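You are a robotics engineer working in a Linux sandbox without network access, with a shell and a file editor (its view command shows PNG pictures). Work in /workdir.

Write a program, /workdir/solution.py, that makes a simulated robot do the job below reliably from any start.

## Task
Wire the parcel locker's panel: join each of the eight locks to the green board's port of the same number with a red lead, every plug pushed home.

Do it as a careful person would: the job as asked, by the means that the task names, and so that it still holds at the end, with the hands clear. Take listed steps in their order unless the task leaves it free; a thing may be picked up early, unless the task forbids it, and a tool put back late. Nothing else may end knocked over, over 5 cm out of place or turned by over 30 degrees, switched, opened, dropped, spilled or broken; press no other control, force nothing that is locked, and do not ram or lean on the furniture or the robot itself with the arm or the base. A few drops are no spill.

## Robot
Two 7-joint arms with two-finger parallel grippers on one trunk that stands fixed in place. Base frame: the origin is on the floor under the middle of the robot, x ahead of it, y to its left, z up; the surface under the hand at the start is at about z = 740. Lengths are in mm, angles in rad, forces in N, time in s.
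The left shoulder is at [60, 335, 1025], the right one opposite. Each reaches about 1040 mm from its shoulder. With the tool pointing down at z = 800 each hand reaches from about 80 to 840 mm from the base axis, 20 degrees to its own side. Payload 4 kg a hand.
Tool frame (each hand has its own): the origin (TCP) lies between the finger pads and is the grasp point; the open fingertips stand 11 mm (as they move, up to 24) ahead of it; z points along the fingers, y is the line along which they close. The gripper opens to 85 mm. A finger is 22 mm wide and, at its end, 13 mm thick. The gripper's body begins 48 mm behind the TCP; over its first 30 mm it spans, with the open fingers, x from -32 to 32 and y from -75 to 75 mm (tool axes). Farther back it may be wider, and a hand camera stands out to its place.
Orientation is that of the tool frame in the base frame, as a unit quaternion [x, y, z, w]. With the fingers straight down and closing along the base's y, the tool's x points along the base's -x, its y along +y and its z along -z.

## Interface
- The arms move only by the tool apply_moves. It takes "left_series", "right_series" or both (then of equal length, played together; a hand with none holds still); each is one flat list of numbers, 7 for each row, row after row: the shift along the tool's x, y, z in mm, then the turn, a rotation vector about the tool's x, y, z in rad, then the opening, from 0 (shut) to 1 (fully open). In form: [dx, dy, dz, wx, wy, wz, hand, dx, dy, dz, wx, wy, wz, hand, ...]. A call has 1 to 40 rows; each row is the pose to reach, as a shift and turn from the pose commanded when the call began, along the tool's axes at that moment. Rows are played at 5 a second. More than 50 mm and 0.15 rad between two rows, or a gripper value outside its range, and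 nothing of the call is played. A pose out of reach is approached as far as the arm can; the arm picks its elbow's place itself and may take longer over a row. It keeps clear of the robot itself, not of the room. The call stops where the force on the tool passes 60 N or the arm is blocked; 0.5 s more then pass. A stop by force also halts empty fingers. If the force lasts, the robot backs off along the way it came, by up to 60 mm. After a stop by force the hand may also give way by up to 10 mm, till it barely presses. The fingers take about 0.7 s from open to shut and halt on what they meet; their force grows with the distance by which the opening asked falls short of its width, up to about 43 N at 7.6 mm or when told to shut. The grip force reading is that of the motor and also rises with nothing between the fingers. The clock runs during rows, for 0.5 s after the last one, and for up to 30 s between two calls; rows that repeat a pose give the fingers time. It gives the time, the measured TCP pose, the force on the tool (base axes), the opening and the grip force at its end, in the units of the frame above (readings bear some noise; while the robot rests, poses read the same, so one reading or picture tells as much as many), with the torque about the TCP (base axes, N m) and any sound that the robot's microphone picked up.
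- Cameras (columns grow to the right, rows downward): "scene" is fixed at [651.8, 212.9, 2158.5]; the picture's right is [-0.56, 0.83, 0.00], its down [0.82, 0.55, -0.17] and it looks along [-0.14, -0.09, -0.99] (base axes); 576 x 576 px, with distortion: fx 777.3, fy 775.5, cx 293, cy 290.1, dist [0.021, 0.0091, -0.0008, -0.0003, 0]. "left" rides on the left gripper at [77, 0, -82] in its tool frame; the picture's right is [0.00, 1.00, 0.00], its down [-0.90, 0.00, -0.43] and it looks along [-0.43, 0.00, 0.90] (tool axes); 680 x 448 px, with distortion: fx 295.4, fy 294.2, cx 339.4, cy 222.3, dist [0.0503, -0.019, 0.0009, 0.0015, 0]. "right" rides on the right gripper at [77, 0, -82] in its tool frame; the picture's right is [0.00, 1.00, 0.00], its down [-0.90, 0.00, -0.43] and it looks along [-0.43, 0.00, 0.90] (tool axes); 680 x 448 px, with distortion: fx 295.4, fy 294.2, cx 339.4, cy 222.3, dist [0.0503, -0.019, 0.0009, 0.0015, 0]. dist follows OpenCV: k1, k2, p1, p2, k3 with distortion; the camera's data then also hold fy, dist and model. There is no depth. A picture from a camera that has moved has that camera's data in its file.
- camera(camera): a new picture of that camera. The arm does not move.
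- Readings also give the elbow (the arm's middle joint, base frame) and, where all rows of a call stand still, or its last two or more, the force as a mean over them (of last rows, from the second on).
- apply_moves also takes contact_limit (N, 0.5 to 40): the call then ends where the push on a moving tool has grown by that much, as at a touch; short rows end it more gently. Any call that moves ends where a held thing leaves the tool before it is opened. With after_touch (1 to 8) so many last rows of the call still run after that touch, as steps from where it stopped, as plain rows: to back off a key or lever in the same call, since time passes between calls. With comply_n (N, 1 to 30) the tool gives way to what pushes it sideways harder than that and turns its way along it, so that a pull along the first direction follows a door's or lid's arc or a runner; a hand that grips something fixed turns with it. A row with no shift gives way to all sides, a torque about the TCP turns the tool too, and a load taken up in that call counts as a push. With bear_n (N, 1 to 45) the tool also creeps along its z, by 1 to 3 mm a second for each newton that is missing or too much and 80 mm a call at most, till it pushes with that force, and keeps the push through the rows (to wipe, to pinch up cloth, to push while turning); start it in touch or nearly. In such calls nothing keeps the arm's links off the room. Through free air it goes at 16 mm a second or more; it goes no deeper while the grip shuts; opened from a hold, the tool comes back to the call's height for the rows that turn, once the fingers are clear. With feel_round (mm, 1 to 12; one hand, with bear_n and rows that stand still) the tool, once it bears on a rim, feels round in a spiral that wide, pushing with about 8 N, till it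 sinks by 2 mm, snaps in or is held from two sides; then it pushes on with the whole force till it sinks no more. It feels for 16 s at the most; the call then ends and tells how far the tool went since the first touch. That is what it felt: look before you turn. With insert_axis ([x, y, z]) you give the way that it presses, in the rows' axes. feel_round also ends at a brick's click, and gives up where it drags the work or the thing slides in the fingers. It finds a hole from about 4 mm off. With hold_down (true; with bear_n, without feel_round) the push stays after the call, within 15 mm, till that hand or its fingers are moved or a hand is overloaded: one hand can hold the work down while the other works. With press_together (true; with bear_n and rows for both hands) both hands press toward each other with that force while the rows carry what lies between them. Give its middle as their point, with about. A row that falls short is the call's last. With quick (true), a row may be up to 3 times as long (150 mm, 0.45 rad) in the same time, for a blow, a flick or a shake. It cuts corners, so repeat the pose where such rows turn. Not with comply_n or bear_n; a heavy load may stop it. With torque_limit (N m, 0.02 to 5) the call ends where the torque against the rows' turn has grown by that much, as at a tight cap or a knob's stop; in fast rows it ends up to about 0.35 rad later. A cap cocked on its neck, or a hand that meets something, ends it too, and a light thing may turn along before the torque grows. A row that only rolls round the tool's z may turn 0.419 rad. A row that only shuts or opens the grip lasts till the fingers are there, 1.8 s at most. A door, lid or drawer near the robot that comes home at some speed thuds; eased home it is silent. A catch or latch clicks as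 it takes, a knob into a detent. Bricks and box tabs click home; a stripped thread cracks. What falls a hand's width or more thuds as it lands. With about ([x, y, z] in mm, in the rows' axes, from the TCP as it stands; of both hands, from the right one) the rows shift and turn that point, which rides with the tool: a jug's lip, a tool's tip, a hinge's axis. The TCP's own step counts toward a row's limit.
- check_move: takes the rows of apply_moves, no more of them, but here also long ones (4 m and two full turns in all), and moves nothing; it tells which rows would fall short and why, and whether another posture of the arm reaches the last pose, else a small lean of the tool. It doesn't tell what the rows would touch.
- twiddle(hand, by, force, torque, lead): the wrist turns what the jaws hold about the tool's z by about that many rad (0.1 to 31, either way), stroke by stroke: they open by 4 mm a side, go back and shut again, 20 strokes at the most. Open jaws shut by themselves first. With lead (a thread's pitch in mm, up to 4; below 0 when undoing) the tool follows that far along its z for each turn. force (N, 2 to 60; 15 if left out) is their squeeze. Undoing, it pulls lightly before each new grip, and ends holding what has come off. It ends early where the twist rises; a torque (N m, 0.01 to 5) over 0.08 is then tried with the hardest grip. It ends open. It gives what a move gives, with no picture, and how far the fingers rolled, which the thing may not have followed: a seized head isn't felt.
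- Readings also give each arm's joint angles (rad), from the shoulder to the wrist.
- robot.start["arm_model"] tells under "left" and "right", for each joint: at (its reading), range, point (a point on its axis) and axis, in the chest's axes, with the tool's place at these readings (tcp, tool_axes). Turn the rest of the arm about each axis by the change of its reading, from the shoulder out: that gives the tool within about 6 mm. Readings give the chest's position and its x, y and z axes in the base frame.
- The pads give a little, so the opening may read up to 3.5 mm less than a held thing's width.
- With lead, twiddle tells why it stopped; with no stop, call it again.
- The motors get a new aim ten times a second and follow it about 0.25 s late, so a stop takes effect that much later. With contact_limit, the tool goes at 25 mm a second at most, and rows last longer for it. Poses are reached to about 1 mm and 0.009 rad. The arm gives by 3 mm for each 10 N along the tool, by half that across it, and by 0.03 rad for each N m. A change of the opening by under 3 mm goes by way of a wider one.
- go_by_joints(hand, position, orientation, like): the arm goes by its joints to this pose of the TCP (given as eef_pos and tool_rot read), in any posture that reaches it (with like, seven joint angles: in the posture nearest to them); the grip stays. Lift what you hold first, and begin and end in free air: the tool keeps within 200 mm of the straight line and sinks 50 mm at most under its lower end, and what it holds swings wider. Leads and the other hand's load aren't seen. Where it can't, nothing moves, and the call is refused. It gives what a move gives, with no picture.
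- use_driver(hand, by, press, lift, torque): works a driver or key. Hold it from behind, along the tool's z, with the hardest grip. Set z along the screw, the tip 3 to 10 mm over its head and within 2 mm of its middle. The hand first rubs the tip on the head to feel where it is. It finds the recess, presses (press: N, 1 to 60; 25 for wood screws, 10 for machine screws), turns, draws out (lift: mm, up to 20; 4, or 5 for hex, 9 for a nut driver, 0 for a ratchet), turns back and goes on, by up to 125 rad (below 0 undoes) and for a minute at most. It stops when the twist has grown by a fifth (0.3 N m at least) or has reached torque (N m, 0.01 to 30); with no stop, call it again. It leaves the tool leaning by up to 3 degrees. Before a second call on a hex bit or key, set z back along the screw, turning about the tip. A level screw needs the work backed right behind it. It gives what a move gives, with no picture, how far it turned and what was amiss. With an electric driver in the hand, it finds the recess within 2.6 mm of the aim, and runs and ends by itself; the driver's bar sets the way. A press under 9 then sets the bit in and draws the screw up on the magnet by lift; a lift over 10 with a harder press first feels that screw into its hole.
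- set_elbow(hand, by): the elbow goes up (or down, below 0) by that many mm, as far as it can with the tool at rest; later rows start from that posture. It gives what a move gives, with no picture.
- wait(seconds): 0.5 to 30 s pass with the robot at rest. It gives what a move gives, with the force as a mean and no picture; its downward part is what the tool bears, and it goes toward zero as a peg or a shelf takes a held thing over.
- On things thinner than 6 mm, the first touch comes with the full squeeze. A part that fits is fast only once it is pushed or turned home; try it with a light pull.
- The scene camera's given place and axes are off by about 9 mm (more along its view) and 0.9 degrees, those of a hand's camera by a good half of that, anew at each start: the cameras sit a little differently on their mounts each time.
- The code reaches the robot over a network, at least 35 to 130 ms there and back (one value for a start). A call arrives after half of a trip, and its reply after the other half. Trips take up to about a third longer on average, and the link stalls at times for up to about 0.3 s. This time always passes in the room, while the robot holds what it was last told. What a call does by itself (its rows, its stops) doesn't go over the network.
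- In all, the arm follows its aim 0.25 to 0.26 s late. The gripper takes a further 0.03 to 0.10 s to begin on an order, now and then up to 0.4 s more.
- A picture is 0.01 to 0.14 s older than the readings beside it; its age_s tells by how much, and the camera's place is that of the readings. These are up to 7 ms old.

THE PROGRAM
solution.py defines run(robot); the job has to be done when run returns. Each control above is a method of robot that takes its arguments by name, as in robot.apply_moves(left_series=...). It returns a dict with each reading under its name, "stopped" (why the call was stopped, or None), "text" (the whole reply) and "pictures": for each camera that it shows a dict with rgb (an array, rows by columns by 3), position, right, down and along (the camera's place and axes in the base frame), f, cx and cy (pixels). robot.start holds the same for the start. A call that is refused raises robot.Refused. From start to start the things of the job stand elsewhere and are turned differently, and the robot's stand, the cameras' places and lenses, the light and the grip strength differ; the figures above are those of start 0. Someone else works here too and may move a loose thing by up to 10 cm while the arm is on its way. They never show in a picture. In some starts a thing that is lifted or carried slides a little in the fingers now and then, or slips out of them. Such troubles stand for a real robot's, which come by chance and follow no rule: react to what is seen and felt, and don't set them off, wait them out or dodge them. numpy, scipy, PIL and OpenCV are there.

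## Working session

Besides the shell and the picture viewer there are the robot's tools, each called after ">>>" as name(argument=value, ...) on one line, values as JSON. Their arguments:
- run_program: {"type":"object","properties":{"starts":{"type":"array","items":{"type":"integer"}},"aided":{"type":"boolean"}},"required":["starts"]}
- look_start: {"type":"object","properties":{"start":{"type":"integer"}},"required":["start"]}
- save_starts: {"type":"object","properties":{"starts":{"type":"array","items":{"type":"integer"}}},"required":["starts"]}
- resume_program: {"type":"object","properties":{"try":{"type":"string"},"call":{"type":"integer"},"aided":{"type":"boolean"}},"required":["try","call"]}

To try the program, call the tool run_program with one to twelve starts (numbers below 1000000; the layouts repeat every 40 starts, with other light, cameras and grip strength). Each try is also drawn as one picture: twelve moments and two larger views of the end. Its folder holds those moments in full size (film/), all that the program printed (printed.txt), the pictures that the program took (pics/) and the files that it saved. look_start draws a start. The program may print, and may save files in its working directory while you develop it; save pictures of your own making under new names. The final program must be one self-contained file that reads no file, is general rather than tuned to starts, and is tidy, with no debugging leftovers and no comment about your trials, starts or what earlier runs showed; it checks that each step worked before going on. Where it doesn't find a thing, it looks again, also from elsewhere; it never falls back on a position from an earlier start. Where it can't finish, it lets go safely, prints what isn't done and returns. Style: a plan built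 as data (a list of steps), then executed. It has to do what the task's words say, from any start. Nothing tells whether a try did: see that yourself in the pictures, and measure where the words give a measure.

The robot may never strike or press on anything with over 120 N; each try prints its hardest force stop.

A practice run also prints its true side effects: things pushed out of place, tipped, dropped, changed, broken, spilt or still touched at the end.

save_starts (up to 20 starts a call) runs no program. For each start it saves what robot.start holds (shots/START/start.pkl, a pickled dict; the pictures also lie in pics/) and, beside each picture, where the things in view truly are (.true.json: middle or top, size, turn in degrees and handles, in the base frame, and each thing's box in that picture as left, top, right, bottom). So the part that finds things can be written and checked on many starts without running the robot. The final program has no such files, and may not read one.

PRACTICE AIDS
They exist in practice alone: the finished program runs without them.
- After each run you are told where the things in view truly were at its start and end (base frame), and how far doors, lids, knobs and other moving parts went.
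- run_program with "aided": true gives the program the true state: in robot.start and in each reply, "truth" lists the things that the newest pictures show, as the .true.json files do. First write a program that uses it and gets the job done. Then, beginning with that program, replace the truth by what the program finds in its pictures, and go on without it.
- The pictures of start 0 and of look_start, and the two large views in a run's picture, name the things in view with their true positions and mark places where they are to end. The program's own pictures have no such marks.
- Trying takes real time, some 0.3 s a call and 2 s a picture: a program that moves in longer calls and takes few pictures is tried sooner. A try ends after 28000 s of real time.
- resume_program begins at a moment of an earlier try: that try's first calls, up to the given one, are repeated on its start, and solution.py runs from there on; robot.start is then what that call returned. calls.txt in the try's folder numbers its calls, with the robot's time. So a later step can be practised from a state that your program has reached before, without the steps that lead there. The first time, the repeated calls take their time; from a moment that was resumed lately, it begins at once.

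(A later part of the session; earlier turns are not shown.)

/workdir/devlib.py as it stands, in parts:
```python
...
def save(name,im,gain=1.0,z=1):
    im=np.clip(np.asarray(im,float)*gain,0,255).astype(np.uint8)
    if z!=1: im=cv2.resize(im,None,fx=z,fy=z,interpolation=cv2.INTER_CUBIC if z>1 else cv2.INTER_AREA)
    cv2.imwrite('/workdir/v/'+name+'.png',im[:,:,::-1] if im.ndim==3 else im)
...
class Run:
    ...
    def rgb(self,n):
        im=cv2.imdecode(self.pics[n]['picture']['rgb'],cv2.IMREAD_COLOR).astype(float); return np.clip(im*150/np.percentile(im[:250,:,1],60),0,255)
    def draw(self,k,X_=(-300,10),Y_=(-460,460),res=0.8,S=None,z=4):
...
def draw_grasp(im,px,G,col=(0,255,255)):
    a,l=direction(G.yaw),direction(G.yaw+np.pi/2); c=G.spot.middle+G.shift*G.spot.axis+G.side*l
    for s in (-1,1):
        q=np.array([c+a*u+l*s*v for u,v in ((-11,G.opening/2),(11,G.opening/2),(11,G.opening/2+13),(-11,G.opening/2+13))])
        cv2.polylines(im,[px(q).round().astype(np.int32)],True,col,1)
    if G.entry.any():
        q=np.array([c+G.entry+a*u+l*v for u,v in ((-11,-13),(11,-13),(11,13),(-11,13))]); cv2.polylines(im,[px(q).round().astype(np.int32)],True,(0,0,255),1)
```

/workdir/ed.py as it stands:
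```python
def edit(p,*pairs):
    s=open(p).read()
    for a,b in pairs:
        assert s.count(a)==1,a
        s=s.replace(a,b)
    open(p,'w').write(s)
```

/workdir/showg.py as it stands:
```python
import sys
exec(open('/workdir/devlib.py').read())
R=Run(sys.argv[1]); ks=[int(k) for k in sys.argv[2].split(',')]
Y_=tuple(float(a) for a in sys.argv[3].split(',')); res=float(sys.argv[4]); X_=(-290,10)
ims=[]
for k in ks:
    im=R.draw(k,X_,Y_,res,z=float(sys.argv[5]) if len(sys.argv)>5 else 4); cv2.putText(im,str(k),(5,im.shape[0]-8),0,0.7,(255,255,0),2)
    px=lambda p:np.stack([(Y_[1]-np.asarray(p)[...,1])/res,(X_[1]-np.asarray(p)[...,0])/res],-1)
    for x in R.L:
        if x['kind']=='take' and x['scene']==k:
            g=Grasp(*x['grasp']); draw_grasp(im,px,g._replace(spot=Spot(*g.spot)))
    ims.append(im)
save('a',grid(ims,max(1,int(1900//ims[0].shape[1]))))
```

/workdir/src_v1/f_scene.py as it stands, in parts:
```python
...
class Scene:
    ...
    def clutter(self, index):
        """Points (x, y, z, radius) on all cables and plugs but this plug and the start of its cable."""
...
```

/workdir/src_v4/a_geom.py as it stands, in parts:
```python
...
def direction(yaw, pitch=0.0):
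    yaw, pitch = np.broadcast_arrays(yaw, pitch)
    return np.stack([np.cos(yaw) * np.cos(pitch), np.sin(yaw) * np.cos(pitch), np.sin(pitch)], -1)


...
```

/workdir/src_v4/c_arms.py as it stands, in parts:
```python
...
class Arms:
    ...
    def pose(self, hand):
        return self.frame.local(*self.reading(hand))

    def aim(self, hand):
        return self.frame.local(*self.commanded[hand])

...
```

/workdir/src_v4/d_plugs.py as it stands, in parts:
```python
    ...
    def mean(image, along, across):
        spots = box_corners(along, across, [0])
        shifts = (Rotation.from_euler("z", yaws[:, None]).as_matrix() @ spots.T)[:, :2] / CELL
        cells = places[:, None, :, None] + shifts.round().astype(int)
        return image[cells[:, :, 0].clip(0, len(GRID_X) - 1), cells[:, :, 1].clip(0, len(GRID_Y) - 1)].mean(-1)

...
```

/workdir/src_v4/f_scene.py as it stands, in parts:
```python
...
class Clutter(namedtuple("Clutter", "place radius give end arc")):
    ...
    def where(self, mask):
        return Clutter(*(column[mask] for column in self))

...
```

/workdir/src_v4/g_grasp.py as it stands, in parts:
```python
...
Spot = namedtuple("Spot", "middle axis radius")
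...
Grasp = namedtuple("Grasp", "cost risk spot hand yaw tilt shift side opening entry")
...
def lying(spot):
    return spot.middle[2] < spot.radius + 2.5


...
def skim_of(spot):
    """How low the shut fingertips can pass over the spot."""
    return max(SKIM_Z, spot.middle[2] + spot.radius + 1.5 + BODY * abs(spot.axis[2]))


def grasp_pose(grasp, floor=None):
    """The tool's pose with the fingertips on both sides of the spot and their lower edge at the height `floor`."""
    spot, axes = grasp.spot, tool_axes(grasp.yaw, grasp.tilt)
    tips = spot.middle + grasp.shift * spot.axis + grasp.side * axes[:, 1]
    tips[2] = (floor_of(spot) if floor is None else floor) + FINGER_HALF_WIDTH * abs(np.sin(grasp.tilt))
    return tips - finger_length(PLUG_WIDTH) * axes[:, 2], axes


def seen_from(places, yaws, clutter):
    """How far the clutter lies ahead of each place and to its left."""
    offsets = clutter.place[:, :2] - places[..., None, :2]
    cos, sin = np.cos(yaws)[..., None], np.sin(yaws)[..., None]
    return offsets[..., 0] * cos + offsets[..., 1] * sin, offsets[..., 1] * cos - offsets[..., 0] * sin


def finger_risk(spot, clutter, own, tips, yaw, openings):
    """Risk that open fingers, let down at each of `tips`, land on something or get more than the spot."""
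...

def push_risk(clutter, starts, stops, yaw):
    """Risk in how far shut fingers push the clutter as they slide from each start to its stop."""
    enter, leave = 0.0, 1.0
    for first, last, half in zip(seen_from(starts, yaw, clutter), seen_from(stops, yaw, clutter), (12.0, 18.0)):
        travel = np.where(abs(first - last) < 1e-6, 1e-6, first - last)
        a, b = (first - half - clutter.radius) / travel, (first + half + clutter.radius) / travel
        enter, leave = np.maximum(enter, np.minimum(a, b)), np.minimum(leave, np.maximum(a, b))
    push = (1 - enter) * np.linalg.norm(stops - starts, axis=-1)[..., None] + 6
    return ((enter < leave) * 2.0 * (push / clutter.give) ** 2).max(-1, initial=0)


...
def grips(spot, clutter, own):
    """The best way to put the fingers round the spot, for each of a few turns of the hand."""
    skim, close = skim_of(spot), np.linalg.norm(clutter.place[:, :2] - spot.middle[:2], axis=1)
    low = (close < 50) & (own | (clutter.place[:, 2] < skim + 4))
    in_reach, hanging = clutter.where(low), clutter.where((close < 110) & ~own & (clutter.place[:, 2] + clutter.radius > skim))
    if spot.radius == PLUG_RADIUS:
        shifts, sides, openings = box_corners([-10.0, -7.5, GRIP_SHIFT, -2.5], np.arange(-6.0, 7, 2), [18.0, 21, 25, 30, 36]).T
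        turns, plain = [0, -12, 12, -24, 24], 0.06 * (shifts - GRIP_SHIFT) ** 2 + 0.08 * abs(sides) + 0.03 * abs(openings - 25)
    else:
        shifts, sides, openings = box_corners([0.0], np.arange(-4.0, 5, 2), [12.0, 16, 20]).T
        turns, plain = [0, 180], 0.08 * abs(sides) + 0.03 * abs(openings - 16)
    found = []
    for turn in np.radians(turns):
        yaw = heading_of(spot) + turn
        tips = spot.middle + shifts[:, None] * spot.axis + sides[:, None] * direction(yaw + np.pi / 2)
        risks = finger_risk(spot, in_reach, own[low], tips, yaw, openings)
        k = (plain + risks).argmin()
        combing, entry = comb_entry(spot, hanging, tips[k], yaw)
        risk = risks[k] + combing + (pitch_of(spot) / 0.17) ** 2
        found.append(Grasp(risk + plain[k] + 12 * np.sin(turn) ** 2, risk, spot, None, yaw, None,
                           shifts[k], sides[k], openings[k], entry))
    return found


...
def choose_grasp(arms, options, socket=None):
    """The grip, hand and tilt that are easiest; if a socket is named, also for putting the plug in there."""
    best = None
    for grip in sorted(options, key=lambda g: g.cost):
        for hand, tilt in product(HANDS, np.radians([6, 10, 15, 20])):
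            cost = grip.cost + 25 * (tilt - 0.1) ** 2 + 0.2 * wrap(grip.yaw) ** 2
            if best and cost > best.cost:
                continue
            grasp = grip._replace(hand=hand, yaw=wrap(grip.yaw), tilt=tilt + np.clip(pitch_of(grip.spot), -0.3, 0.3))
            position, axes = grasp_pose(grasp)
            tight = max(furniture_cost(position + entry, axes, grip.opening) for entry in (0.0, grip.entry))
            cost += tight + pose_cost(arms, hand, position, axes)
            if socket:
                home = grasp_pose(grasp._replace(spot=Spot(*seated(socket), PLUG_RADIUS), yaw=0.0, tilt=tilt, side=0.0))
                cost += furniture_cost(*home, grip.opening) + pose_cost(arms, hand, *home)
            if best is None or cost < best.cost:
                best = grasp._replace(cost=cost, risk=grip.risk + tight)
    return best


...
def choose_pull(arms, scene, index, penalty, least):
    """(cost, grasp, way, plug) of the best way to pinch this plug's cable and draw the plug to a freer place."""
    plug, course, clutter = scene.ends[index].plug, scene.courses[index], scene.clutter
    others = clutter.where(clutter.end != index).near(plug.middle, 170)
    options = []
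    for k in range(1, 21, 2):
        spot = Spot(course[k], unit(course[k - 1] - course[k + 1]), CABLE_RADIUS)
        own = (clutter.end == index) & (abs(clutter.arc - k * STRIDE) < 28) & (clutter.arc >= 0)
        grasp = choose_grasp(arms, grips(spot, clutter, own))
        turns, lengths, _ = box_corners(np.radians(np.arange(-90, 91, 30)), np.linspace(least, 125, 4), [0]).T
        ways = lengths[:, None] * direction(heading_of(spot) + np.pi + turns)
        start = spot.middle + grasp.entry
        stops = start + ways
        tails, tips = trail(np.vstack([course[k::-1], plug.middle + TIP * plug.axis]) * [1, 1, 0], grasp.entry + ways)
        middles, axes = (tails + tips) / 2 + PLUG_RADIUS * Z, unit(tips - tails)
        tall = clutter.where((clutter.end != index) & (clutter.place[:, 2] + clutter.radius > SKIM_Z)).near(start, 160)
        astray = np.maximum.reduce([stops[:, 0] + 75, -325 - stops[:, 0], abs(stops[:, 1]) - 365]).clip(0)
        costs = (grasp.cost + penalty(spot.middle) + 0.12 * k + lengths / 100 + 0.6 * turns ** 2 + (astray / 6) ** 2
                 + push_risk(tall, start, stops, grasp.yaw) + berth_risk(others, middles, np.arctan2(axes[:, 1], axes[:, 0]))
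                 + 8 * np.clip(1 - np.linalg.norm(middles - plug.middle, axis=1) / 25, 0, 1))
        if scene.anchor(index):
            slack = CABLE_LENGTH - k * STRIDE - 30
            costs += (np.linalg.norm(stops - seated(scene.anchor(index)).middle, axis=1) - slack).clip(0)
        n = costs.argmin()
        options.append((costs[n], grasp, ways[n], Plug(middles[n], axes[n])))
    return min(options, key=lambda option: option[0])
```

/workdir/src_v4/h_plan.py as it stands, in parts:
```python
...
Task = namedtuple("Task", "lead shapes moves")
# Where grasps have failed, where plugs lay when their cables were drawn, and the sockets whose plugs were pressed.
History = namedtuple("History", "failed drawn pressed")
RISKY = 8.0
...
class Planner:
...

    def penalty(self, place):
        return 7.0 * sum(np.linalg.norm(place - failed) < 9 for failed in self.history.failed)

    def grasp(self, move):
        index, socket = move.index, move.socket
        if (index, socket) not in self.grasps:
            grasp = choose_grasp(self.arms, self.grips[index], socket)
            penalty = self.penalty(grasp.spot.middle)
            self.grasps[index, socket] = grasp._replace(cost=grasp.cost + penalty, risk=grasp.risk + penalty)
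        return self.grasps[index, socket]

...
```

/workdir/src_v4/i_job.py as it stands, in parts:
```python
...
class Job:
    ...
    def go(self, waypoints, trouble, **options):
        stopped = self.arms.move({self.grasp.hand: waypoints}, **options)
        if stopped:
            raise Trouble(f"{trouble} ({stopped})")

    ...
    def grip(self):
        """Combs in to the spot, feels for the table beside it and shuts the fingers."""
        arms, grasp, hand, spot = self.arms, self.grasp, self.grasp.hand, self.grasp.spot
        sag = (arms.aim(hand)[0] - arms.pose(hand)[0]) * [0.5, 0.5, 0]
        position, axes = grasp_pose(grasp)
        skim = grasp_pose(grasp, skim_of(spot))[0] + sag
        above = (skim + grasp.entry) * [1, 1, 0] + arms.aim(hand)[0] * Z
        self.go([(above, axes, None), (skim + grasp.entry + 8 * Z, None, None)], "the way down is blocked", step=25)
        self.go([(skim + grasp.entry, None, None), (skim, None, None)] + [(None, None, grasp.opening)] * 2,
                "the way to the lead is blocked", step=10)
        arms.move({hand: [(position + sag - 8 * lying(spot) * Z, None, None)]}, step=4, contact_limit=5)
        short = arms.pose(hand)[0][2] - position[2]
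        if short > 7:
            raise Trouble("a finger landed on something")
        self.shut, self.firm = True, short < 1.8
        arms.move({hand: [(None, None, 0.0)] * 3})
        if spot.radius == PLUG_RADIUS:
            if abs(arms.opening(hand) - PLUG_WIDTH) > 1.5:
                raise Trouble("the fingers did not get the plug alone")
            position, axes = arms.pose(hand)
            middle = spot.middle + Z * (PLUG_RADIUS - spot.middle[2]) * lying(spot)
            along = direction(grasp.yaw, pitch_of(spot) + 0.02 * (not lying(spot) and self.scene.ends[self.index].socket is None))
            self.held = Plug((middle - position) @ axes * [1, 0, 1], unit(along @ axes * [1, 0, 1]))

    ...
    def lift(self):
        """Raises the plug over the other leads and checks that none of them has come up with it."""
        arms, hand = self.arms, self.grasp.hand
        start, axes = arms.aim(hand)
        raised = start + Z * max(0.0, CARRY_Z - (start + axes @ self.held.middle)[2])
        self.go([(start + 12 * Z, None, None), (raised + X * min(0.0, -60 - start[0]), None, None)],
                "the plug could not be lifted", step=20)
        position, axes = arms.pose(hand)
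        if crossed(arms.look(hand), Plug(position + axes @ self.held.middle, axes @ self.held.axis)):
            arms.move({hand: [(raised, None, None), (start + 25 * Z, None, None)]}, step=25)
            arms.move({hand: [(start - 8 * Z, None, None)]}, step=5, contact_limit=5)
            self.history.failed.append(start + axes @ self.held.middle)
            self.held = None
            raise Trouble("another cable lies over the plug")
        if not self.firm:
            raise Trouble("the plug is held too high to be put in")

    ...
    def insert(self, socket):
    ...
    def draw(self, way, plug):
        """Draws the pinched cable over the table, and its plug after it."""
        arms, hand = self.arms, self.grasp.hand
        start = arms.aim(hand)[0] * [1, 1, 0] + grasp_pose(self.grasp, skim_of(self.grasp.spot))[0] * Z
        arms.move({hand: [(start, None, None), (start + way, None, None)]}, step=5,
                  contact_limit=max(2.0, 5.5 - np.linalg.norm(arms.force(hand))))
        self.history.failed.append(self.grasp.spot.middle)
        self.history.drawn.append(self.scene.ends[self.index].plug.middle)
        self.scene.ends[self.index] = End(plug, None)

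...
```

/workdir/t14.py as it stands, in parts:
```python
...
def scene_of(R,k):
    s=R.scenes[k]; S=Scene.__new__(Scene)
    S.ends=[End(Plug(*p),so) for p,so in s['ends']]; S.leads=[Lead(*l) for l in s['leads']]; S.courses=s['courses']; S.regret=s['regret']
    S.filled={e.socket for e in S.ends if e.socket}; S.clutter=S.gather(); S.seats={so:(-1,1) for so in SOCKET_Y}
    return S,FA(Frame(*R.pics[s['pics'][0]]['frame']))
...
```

View /workdir/v/a.png

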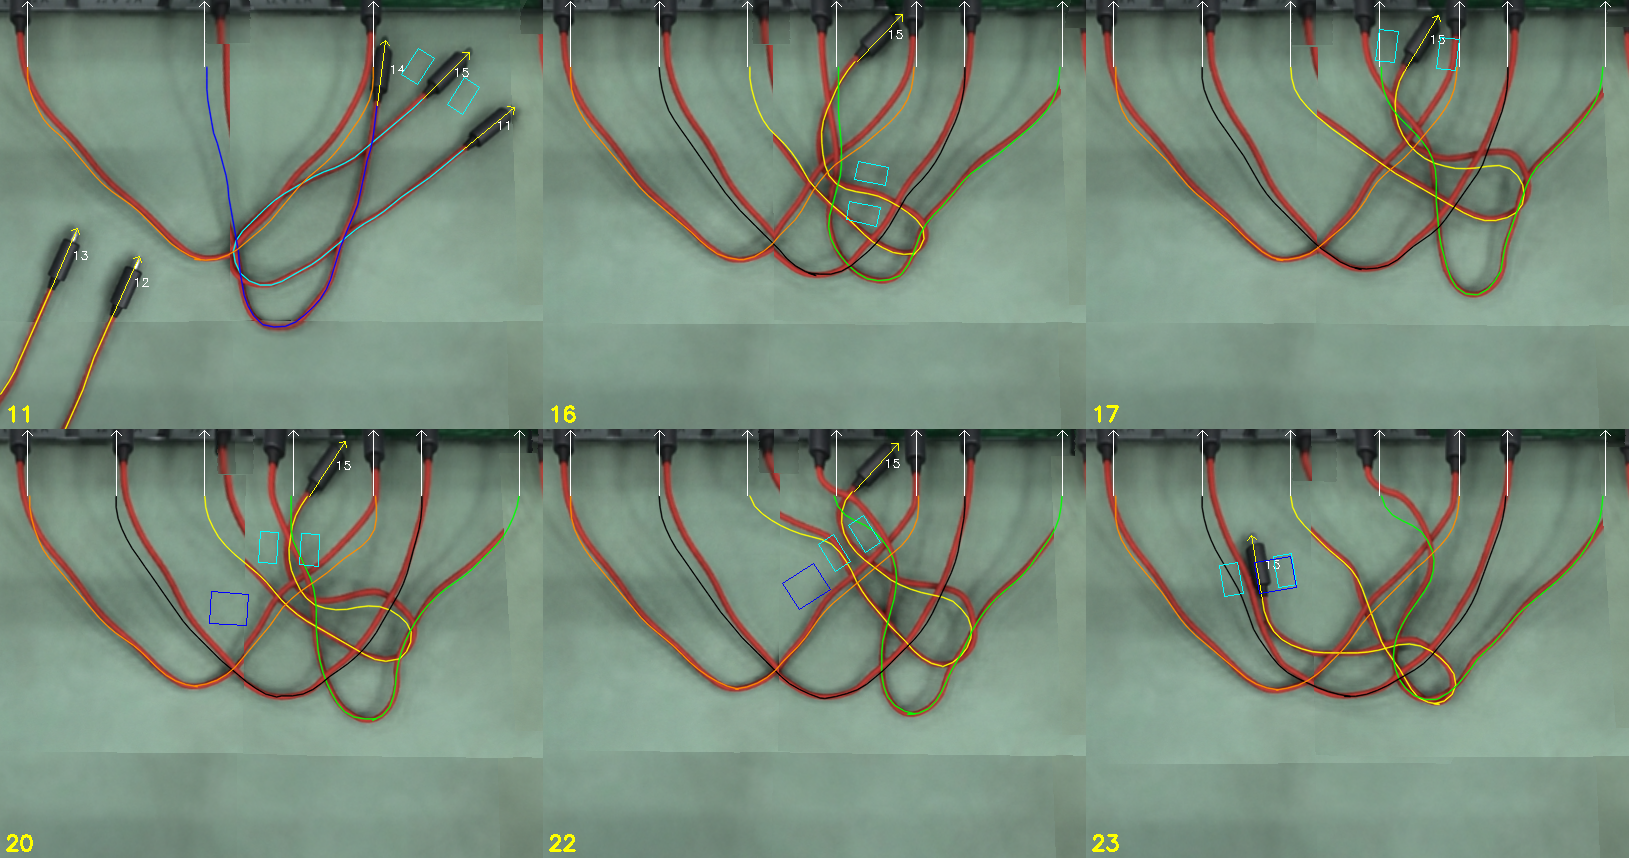

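```bash
cd /workdir && python3 showg.py 014_start28 12,13,15,18,19,20 -150,230 0.7; for k in 13 15 18 19; do awk "/^SCENE $k /,/^TROUBLE/" runs/014_start28/dev.txt | grep -v '^SCENE\|pic\|plan' | cut -c1-150; done
```

```text
TAKE c360 15  [-70.    1.5   7.5] hd -33 pt -2 cost 1.6 risk 1.3 r yaw -33 tilt 10 sh -5.0 side 0 open 25 [ -6. -18.]
  c363 t=606.1 r [-84.2 -14.3  55.1] e [ 0.4 -0.8  2.5] r [  8 -10  -1] F [-0.8  0.1  0.5] o 2.5 0.0 
  c364 t=608.1 r [-76.7   4.1  47. ] e [ 1.8 -0.4  2.4] r [ 8 -8 -3] F [-1.3 -1.1 -1. ] o 24.9 0.0 
  c365 t=609.8 r [-76.9   4.5  38.5] e [0. 0. 0.] r [0 0 0] F [-0.2  0.3  1.1] o 24.9 0.0 stopped in row 5 (right hand): the force on the tool changed
TROUBLE c365 a finger landed on something
TAKE c406 15  [-67.7   9.4   7. ] hd -27 pt -4 cost 3.2 risk 1.9 r yaw -39 tilt 10 sh -2.5 side 0 open 25 [ -6. -18.]
  c409 t=673.9 r [-78.7  -5.3  50.3] e [ 1.3 -1.5 -0.4] r [-6 -8 -6] F [-0.1  0.2  0.5] o 2.6 0.1 
  c410 t=675.7 r [-74.7  13.4  41. ] e [-0.7 -0.8 -1.7] r [-6 -6 -4] F [-3.1 -0.2 -0.4] o 24.6 0.1 
  c411 t=677.0 r [-73.7  14.2  39.5] e [0. 0. 0.] r [0 0 0] F [-2.5 -0.7  1.7] o 24.6 0.1 stopped in row 4 (right hand): the force on the tool changed
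TROUBLE c411 a finger landed on something
TAKE c477 15  [-62.9  23.1   7.3] hd -22 pt -3 cost 6.8 risk 5.5 l yaw -34 tilt 10 sh -2.5 side 0 open 25 [-30. -18.]
  c480 t=785.4 l [-99.7   7.7  53.8] e [-1.  -0.7  3.3] r [ -5 -13  -5] F [0.  0.2 0.5] o 3.1 0.2 
  c481 t=787.6 l [-69.4  26.1  45.4] e [-0.7 -0.4  2.9] r [ -5 -13  -5] F [-0.6 -1.8 -0.2] o 24.5 0.1 
  c482 t=789.7 l [-70.1  27.5  27.2] e [0. 0. 0.] r [0 0 0] F [-0.2  0.1  1.6] o 25.0 0.1 stopped in row 7 (left hand): the force on the tool changed 
  c483 t=791.1 l [-69.6  26.7  27. ] e [ 0.5 -0.8 -0.2] r [ 2 -1  0] F [1.2 1.9 0.4] o 0.0 27.1 
TROUBLE c483 the fingers did not get the plug alone
TAKE c497 15  [-50.5  35.4   7.3] hd -16 pt -1 cost 4.4 risk 4.1 l yaw -16 tilt 10 sh -5.0 side 0 open 25 [-30. -12.]
  c500 t=819.2 l [-88.1  25.7  49.5] e [ 1.8 -0.3  0.1] r [-2  3 -3] F [1.2 0.1 0. ] o 2.5 0.1 
  c501 t=821.6 l [-60.1  35.8  41.2] e [-0.2 -2.2 -0.2] r [-3  5 -5] F [-1.8 -2.9  0.3] o 24.4 0.0 
  c502 t=823.3 l [-59.4  33.8  32.7] e [0. 0. 0.] r [0 0 0] F [-1.6 -1.7  0.8] o 24.4 0.0 stopped in row 5 (left hand): the force on the tool changed 
  c503 t=824.7 l [-59.5  35.   32.2] e [-0.1  1.2 -0.5] r [0 0 2] F [-1.6  0.3  0.4] o 0.2 24.4 
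TROUBLE c503 the fingers did not get the plug alone
```

View /workdir/v/a.png

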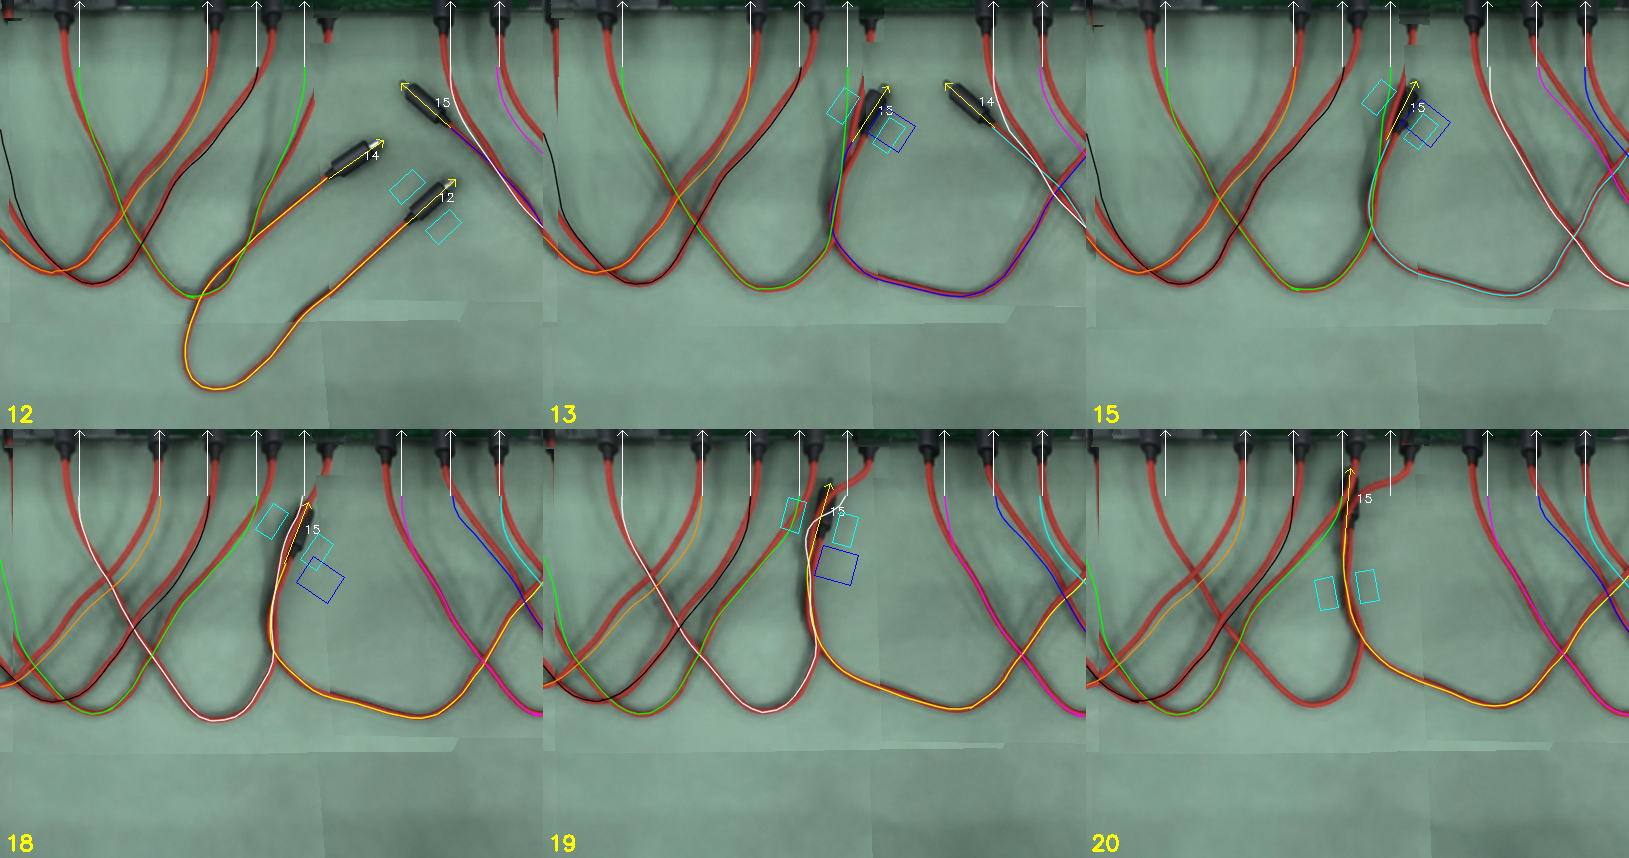

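```bash
cd /workdir && cat > t29.py <<'EOF'
import sys,re,glob,numpy as np
rows=[]
for run in sys.argv[1:]:
  for d in sorted(glob.glob('/workdir/runs/'+run)):
    L=open(d+'/dev.txt',errors='ignore').read().split('\nSCENE ')
    for blk in L[1:]:
        m=re.search(r'TAKE c\d+ \d+ (CABLE)? ?\[(.*?)\] hd (\S+) pt (\S+) cost \S+ risk (\S+) (\w) yaw (\S+) tilt (\S+) sh (\S+) side (\S+) open (\S+) ?(\[.*\])?',blk)
        if not m or m.group(1): continue
        p=np.array(m.group(2).split(),float)
        if p[2]>30: continue
        c=re.findall(r'\n  c\d+ t=\S+ \w \[(.*?)\] e \[(.*?)\].*? o (\S+) (\S+) ?(.*)',blk)
        t=re.search(r'TROUBLE c\d+ (.*)',blk)
        if len(c)<3: continue
        z=float(c[2][0].split()[2]); tilt=np.radians(float(m.group(8)))
        rows.append(dict(run=d.split('/')[-1],k=int(blk.split()[0]),p=p,tilt=float(m.group(8)),hand=m.group(6),risk=float(m.group(5)),short=z-24.3*np.cos(tilt)-11*abs(np.sin(tilt)),entry=m.group(12) is not None,tr=t.group(1) if t else '',open=float(m.group(11)),pt=float(m.group(4))))
for tilt in (6,10,15,20):
    s=np.array([r['short'] for r in rows if abs(r['tilt']-tilt)<1.5 and not r['tr'] and r['p'][2]<8.5])
    if len(s): print(tilt,len(s),np.percentile(s,[0,5,25,50,75,95,100]).round(1))
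for e in (False,True):
  for lo,hi in ((0,.5),(.5,2),(2,4),(4,8),(8,99)):
    s=[r for r in rows if r['entry']==e and lo<=r['risk']<hi]; print('entry',e,lo,hi,len(s),sum(bool(r['tr']) for r in s))
for r in rows:
    if r['tr']: print(r['run'],r['k'],r['p'].round(),'r',r['risk'],'t',r['tilt'],'sh %.1f'%r['short'],r['entry'],r['tr'][:40])
EOF
python3 t29.py '013_start*' '014_start*'
```

```text
6 54 [-0.8 -0.7 -0.5 -0.   0.5  1.   1.4]
10 321 [-0.8 -0.6 -0.3  0.2  0.5  1.2  5.2]
15 8 [-0.7 -0.6 -0.2  0.   0.3  0.7  0.8]
entry False 0 0.5 351 7
entry False 0.5 2 4 0
entry False 2 4 3 0
entry False 4 8 6 1
entry False 8 99 1 1
entry True 0 0.5 3 0
entry True 0.5 2 26 5
entry True 2 4 4 1
entry True 4 8 3 3
entry True 8 99 2 1
013_start12 15 [-121.  -84.    7.] r 1.1 t 10.0 sh -0.3 True another cable lies over the plug
013_start14 9 [-22.  95.   7.] r 5.0 t 15.0 sh -1.2 False the plug did not snap home
013_start14 23 [-105.  -19.    9.] r 3.0 t 4.0 sh 2.2 True the plug is held too high to be put in
013_start18 13 [ -37. -125.    6.] r 0.3 t 10.0 sh 5.7 False the plug is held too high to be put in
013_start18 25 [-412.  333.    6.] r 0.0 t 10.0 sh 73.7 False the hand did not get over the lead (out 
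013_start23 9 [-64. 112.   6.] r 0.6 t 10.0 sh 2.3 True the fingers did not get the plug alone
014_start24 11 [-43.  68.   6.] r 0.0 t 15.0 sh 2.8 False the plug is held too high to be put in
014_start24 17 [-20. 146.   7.] r 0.0 t 15.0 sh 12.3 False a finger landed on something
014_start24 18 [-20. 147.   6.] r 8.2 t 15.0 sh 6.2 False the fingers did not get the plug alone
014_start24 19 [-20. 146.   7.] r 14.6 t 20.0 sh 7.0 True a finger landed on something
014_start26 16 [-109.   -2.    7.] r 0.0 t 10.0 sh 0.8 False another cable lies over the plug
014_start27 4 [-130. -210.    7.] r 0.5 t 10.0 sh -0.1 True another cable lies over the plug
014_start28 13 [-70.   2.   8.] r 1.3 t 10.0 sh 12.7 True a finger landed on something
014_start28 15 [-68.   9.   7.] r 1.9 t 10.0 sh 13.7 True a finger landed on something
014_start28 18 [-63.  23.   7.] r 5.5 t 10.0 sh 1.4 True the fingers did not get the plug alone
014_start28 19 [-50.  35.   7.] r 4.1 t 10.0 sh 6.9 True the fingers did not get the plug alone
014_start48 14 [ -92. -286.    6.] r 0.0 t 10.0 sh 7.6 False a finger landed on something
014_start49 2 [-89. -73.   7.] r 0.0 t 10.0 sh 9.9 False a finger landed on something
014_start58 14 [-71. 180.   6.] r 4.0 t 10.0 sh 8.5 True a finger landed on something
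```

```bash
cd /workdir && for a in "48 14" "49 2" "58 14"; do set -- $a; awk "/^SCENE $2 /,/^SCENE $(($2+1)) /" runs/014_start$1/dev.txt | grep -v '^SCENE\|pic\|plan' | cut -c1-150;  awk "/^SCENE $(($2+1)) /,/^SCENE $(($2+2)) /" runs/014_start$1/dev.txt | grep TAKE; done; cat > t30.py <<'EOF'
from devlib import *
ims=[]
for a in sys.argv[1:]:
    run,k=a.split(':'); k=int(k); R=Run(run)
    x=[x for x in R.L if x['kind']=='take' and x['scene']==k][0]
    g=Grasp(*x['grasp']); g=g._replace(spot=Spot(*g.spot)); m=g.spot.middle
    X_=(m[0]-90,m[0]+50); Y_=(m[1]-70,m[1]+70); res=0.35
    px=lambda p:np.stack([(Y_[1]-np.asarray(p)[...,1])/res,(X_[1]-np.asarray(p)[...,0])/res],-1)
    row=[]
    for kk in (k,k+1):
        im=R.draw(kk,X_,Y_,res)[:400,:400].copy(); draw_grasp(im,px,g); cv2.putText(im,f'{run} {kk}',(5,390),0,0.6,(255,255,0),1); row.append(im)
    row.insert(1,R.rgb(x['next'])[:400,140:540]); ims.append(np.hstack(row)); del R
save('a',np.vstack(ims))
EOF
python3 t30.py 014_start48:14 014_start49:2 014_start24:11
```

```text
TAKE c386 14  [ -92.5 -286.3    6.4] hd 10 pt -1 cost 0.2 risk 0.0 r yaw 10 tilt 10 sh -5.0 side 0 open 25 
  c389 t=669.3 r [-100.2 -288.8   45.1] e [ 0.1 -0.7 -3.9] r [ 9 -4 -1] F [1.3 0.3 0.3] o 1.1 0.1 
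  c390 t=671.1 r [ -99.8 -287.8   37.5] e [ 0.5  0.3 -3.5] r [ 7 -2 -3] F [ 0.1  0.9 -1.1] o 25.1 0.1 
  c391 t=672.4 r [-100.4 -288.    33.4] e [0. 0. 0.] r [0 0 0] F [0.4 0.2 0.1] o 25.6 0.5 stopped in row 3 (right hand): the force on the tool changed
TROUBLE c391 a finger landed on something
  c392 t=673.6 r [-100.4 -288.1   33.5] e [ 0.  -0.1  0.1] r [0 0 0] F [-0.   0.2  1.1] o 25.6 0.3 
  c393 t=678.1 r [-100.  -286.1  125.4] e [0.4 1.9 0.4] r [-2  0  0] F [ 0.2 -0.1  0.1] o 25.2 0.1 
TAKE c405 15  [ -36.7 -270.7    6.5] hd -42 pt -2 cost 2.1 risk 0.8 r yaw -30 tilt 15 sh -5.0 side 0 open 25 
TAKE c78 4  [-89.3 -72.7   6.7] hd -12 pt -1 cost 0.1 risk 0.0 r yaw -12 tilt 10 sh -5.0 side 0 open 25 
  c81 t=156.0 r [-97.4 -69.3  47.3] e [ 1.3 -0.4 -1.6] r [ 4 -5  0] F [ 0.  -0.5 -0.1] o 2.4 0.1 
  c82 t=157.8 r [-97.6 -69.5  40.2] e [ 1.1 -0.6 -0.7] r [-3 -9 -1] F [ 0.4  0.5 -0.4] o 25.2 0.1 
  c83 t=159.1 r [-97.7 -68.8  35.7] e [0. 0. 0.] r [0 0 0] F [-0.7  0.2  2.2] o 25.2 0.1 stopped in row 4 (right hand): the force on the tool changed 
TROUBLE c83 a finger landed on something
  c84 t=160.2 r [-97.6 -68.9  35.7] e [ 0.1 -0.1  0. ] r [0 0 0] F [-0.7  0.2  0.4] o 25.2 0.3 
  c85 t=164.4 r [-97.2 -69.6 124.7] e [ 0.5 -0.8 -0.3] r [2 0 0] F [-1.   0.1  0.5] o 25.2 0.0 
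TAKE c97 15  [-42.2 -91.9   6.5] hd 24 pt -2 cost 1.1 risk 0.0 r yaw 12 tilt 10 sh -2.5 side 0 open 25 
TAKE c384 15  [-71.3 179.6   6.5] hd -24 pt -2 cost 4.7 risk 4.0 l yaw -12 tilt 10 sh -5.0 side 0 open 25 [ 6. 18.]
  c387 t=660.6 l [-73.7 200.4  46.8] e [-0.7  0.1 -2.5] r [-6 -4 -3] F [-0.4 -0.5 -0.6] o 1.7 0.1 
  c388 t=662.4 l [-78.5 183.4  39.4] e [ 0.5  1.1 -1.9] r [-8 -4 -1] F [0.6 1.7 0.1] o 25.3 0.0 
  c389 t=663.6 l [-78.5 182.6  34.3] e [0. 0. 0.] r [0 0 0] F [0.4 0.3 0.9] o 25.6 0.1 stopped in row 3 (left hand): the force on the tool changed  q 
TROUBLE c389 a finger landed on something
  c390 t=664.8 l [-78.4 182.6  34.4] e [ 0.1 -0.   0.1] r [0 0 0] F [-1.4  1.1  1.2] o 25.6 0.1 
  c391 t=669.2 l [-79.6 182.1 126.1] e [-1.1 -0.5  1.1] r [ 0 -2  2] F [-0.8  0.1 -0.5] o 25.6 0.0 
TAKE c403 15  [-30.2 200.4   7. ] hd -3 pt -0 cost 0.6 risk 0.4 l yaw -3 tilt 10 sh -5.0 side 0 open 25 [0. 6.]
```

View /workdir/v/a.png

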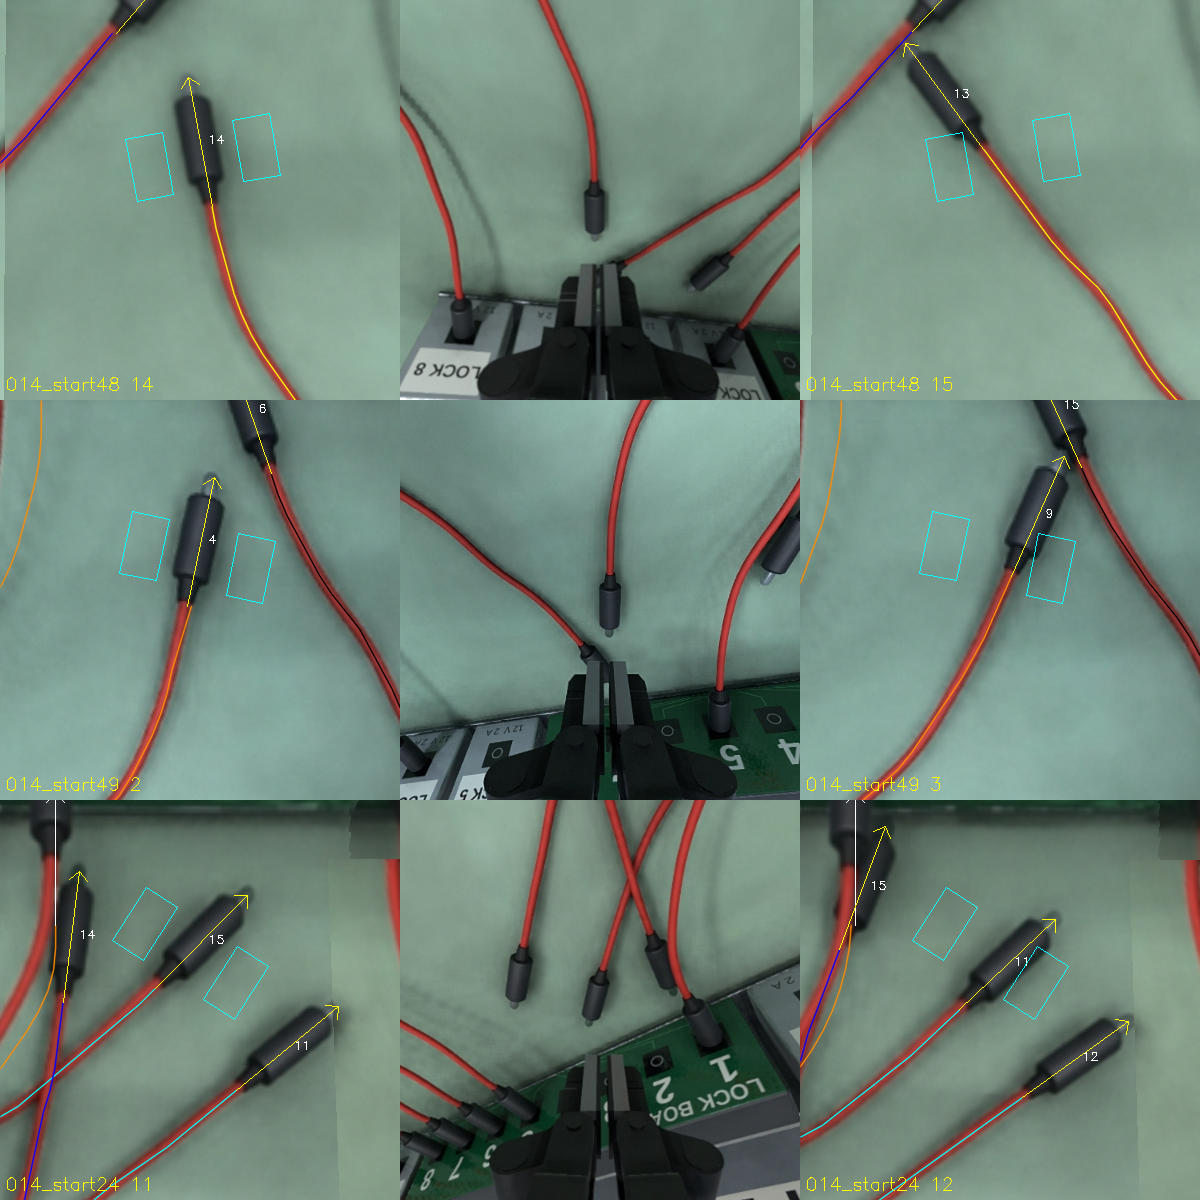

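```bash
cd /workdir && cat > t31.py <<'EOF'
import sys,re,glob,numpy as np
np.set_printoptions(precision=2,suppress=True)
A=[]
for run in sys.argv[1:]:
  for d in sorted(glob.glob('/workdir/runs/'+run)):
    for blk in open(d+'/dev.txt',errors='ignore').read().split('\nSCENE ')[1:]:
        m=re.search(r'TAKE c\d+ \d+ (CABLE)? ?\[(.*?)\] hd (\S+) pt (\S+) cost \S+ risk (\S+) (\w) yaw (\S+) tilt (\S+) sh (\S+) side (\S+) open (\S+) ?(\[.*\])?',blk)
        if not m: continue
        c=re.findall(r'\n  c\d+ t=\S+ \w \[(.*?)\] e \[(.*?)\].*? o (\S+) (\S+) ?(.*)',blk)
        if len(c)<3 or c[0][4] or c[1][4]: continue
        p=np.array(m.group(2).split(),float); yaw=np.radians(float(m.group(7))); tilt=np.radians(float(m.group(8))); hd=np.radians(float(m.group(3)))
        want=p[:2]+float(m.group(9))*np.array([np.cos(hd),np.sin(hd)])+float(m.group(10))*np.array([-np.sin(yaw),np.cos(yaw)])-24.3*np.sin(tilt)*np.array([np.cos(yaw),np.sin(yaw)])
        A.append([m.group(12) is not None,*map(float,c[0][1].split()),*map(float,c[1][1].split()),*(np.array(c[1][0].split(),float)[:2]-want),*(np.array(c[2][0].split(),float)[:2]-want)])
A=np.array(A)
for e in (0,1):
    B=A[A[:,0]==e]; print('entry',e,len(B),'mean e0',B[:,1:4].mean(0),'e1',B[:,4:7].mean(0),'sd',B[:,4:7].std(0),'true xy err sd',B[:,7:9].std(0),B[:,9:11].std(0))
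    for k in range(3):
        s=np.polyfit(B[:,1+k],B[:,4+k],1); print('   ',k,s,'res %.2f'%(B[:,4+k]-np.polyval(s,B[:,1+k])).std(), 'min',B[:,4+k].min())
EOF
python3 t31.py '013_start*' '014_start*'
```

```text
entry 0 421 mean e0 [ 0.15 -0.   -0.39] e1 [ 0.21 -0.02 -0.27] sd [1.4  1.38 1.56] true xy err sd [1.05 1.08] [1.01 1.14]
    0 [0.89 0.08] res 0.56 min -5.6
    1 [ 0.89 -0.02] res 0.54 min -6.8
    2 [0.89 0.08] res 0.57 min -7.1
entry 1 45 mean e0 [ 0.32 -0.64 -0.52] e1 [ 0.34 -0.54 -0.38] sd [1.6  1.22 1.5 ] true xy err sd [1.3  1.12] [1.07 1.27]
    0 [0.92 0.04] res 1.07 min -4.4
    1 [ 0.67 -0.11] res 0.89 min -3.9
    2 [0.8  0.04] res 0.72 min -6.6
```

```bash
cd /workdir && cat > p.py <<'EOF'
from ed import edit
edit('src/i_job.py',
('''        sag = (arms.aim(hand)[0] - arms.pose(hand)[0]) * [0.5, 0.5, 0]
        position, axes = grasp_pose(grasp)
        skim = grasp_pose(grasp, skim_of(spot))[0] + sag
        above = (skim + grasp.entry) * [1, 1, 0] + arms.aim(hand)[0] * Z
        self.go([(above, axes, None), (skim + grasp.entry + 8 * Z, None, None)], "the way down is blocked", step=25)
        self.go([(skim + grasp.entry, None, None), (skim, None, None)] + [(None, None, grasp.opening)] * 2,
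''','''        position, axes = grasp_pose(grasp)
        skim = grasp_pose(grasp, skim_of(spot))[0]
        above = (skim + grasp.entry) * [1, 1, 0] + arms.aim(hand)[0] * Z
        self.go([(above, axes, None), (skim + grasp.entry + 8 * Z, None, None)], "the way down is blocked", step=25)
        sag = 0.85 * (arms.aim(hand)[0] - arms.pose(hand)[0])
        self.go([(skim + sag + grasp.entry, None, None), (skim + sag, None, None)] + [(None, None, grasp.opening)] * 2,
'''),
('''            self.history.failed.append(start + axes @ self.held.middle)
''','''            self.grasp = self.grasp._replace(spot=self.grasp.spot._replace(middle=start + axes @ self.held.middle))
'''),
('''        self.history.failed.append(self.grasp.spot.middle)
        self.history.drawn''','''        self.history.spent.append(self.grasp.spot)
        self.history.drawn'''),
('''        self.history.failed.append(self.grasp.spot.middle)
        if self.held''','''        self.history.spent.append(self.grasp.spot)
        if self.held'''))
edit('src/h_plan.py',
('''# Where grasps have failed, where plugs lay when their cables were drawn, and the sockets whose plugs were pressed.
History = namedtuple("History", "failed drawn pressed")''',
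'''# The spots of failed grasps and of pinches, where plugs lay when they were drawn, and the sockets whose plugs were pressed.
History = namedtuple("History", "spent drawn pressed")'''),
('''    def penalty(self, place):
        return 7.0 * sum(np.linalg.norm(place - failed) < 9 for failed in self.history.failed)
''','''    def penalty(self, spot):
        """The cost of taking hold again where that was tried before."""
        gaps = [np.linalg.norm(spot.middle - spent.middle) for spent in self.history.spent if spent.radius == spot.radius]
        return np.interp(gaps, [9, 9 + 3.5 * spot.radius], [7.0, 0.0]).sum()
'''),
('self.penalty(grasp.spot.middle)','self.penalty(grasp.spot)'))
edit('src/g_grasp.py',
('penalty(spot.middle)','penalty(spot)'),
('''def push_risk(''','''def spread_risk(clutter, tips, yaw, openings):
    """Risk in how far the open fingers, which widen towards the hand, push the hanging clutter aside."""
    ahead, left = seen_from(tips, yaw, clutter)
    top = clutter.place[:, 2] + clutter.radius
    push = clutter.radius + np.minimum(np.interp(top, [20, 45], [12, 20]) - abs(ahead + 0.18 * top),
                                       np.interp(top, [0, 20, 45], [13, 17, 26]) + openings[:, None] / 2 - abs(left))
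    return (1.5 * (push.clip(0) / clutter.give) ** 2).max(-1, initial=0)


def push_risk('''),
('''        risks = finger_risk(spot, in_reach, own[low], tips, yaw, openings)
''','''        risks = finger_risk(spot, in_reach, own[low], tips, yaw, openings) + lying(spot) * spread_risk(hanging, tips, yaw, openings)
'''))
EOF
python3 p.py && cat > t32.py <<'EOF'
from devlib import *
from t14 import scene_of
out=[]
for run in sys.argv[1:]:
  for d in sorted(glob.glob('/workdir/runs/'+run)):
    R=Run(d.split('/')[-1]); txt=open(d+'/dev.txt',errors='ignore').read().split('\nSCENE ')[1:]
    for x in R.L:
        if x['kind']!='take': continue
        g=Grasp(*x['grasp']); g=g._replace(spot=Spot(*g.spot))
        if not lying(g.spot): continue
        S,A=scene_of(R,x['scene']); c=S.clutter; spot=g.spot
        if x['index']>=len(S.ends): continue
        close=np.linalg.norm(c.place[:,:2]-spot.middle[:2],axis=1); own=(c.end==x['index'])&((c.arc<16) if spot.radius>3 else (close<28))
        h=c.where((close<110)&~own&(c.place[:,2]+c.radius>skim_of(spot)))
        tips=spot.middle+g.shift*spot.axis+g.side*direction(g.yaw+np.pi/2)
        r=spread_risk(h,tips[None],np.array(g.yaw),np.array([g.opening]))[0]
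        t=re.search(r'TROUBLE c\d+ (.*)',txt[x['scene']]) if (re:=__import__('re')) else 0
        out.append((r,d.split('/')[-1],x['scene'],spot.radius,g.risk,t.group(1)[:30] if t else ''))
    del R
for o in sorted(out,reverse=True)[:28]: print('%.1f %s %d rad %.0f risk %.1f %s'%o)
print(len(out),np.percentile([o[0] for o in out],[50,75,90]))
EOF
python3 t32.py '013_start*' '014_start*'
```

```text
144.5 014_start24 17 rad 6 risk 0.0 a finger landed on something
133.4 014_start24 19 rad 6 risk 14.6 a finger landed on something
129.0 014_start24 18 rad 6 risk 8.2 the fingers did not get the pl
26.5 013_start14 9 rad 6 risk 5.0 the plug did not snap home
19.3 013_start16 13 rad 6 risk 0.0 
17.8 014_start58 15 rad 6 risk 0.4 
12.7 013_start11 5 rad 6 risk 0.0 
3.1 014_start26 19 rad 6 risk 0.1 
1.9 014_start28 19 rad 6 risk 4.1 the fingers did not get the pl
1.8 014_start48 17 rad 6 risk 0.8 
1.6 013_start12 7 rad 6 risk 0.0 
1.6 014_start28 14 rad 6 risk 1.5 
1.1 013_start16 15 rad 6 risk 1.3 
1.1 013_start21 4 rad 6 risk 0.9 
0.9 013_start21 8 rad 6 risk 0.0 
0.7 014_start28 18 rad 6 risk 5.5 the fingers did not get the pl
0.7 014_start28 15 rad 6 risk 1.9 a finger landed on something
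0.6 014_start28 13 rad 6 risk 1.3 a finger landed on something
0.6 014_start28 10 rad 6 risk 0.8 
0.5 013_start19 12 rad 6 risk 2.0 
0.5 014_start49 4 rad 6 risk 0.9 
0.5 013_start12 11 rad 6 risk 0.0 
0.4 014_start58 14 rad 6 risk 4.0 a finger landed on something
0.4 013_start16 12 rad 2 risk 1.3 
0.4 013_start17 5 rad 6 risk 1.2 
0.4 013_start23 9 rad 6 risk 0.6 the fingers did not get the pl
0.3 014_start24 23 rad 6 risk 0.7 
0.2 014_start29 6 rad 6 risk 1.4 
429 [0.   0.   0.05]
```

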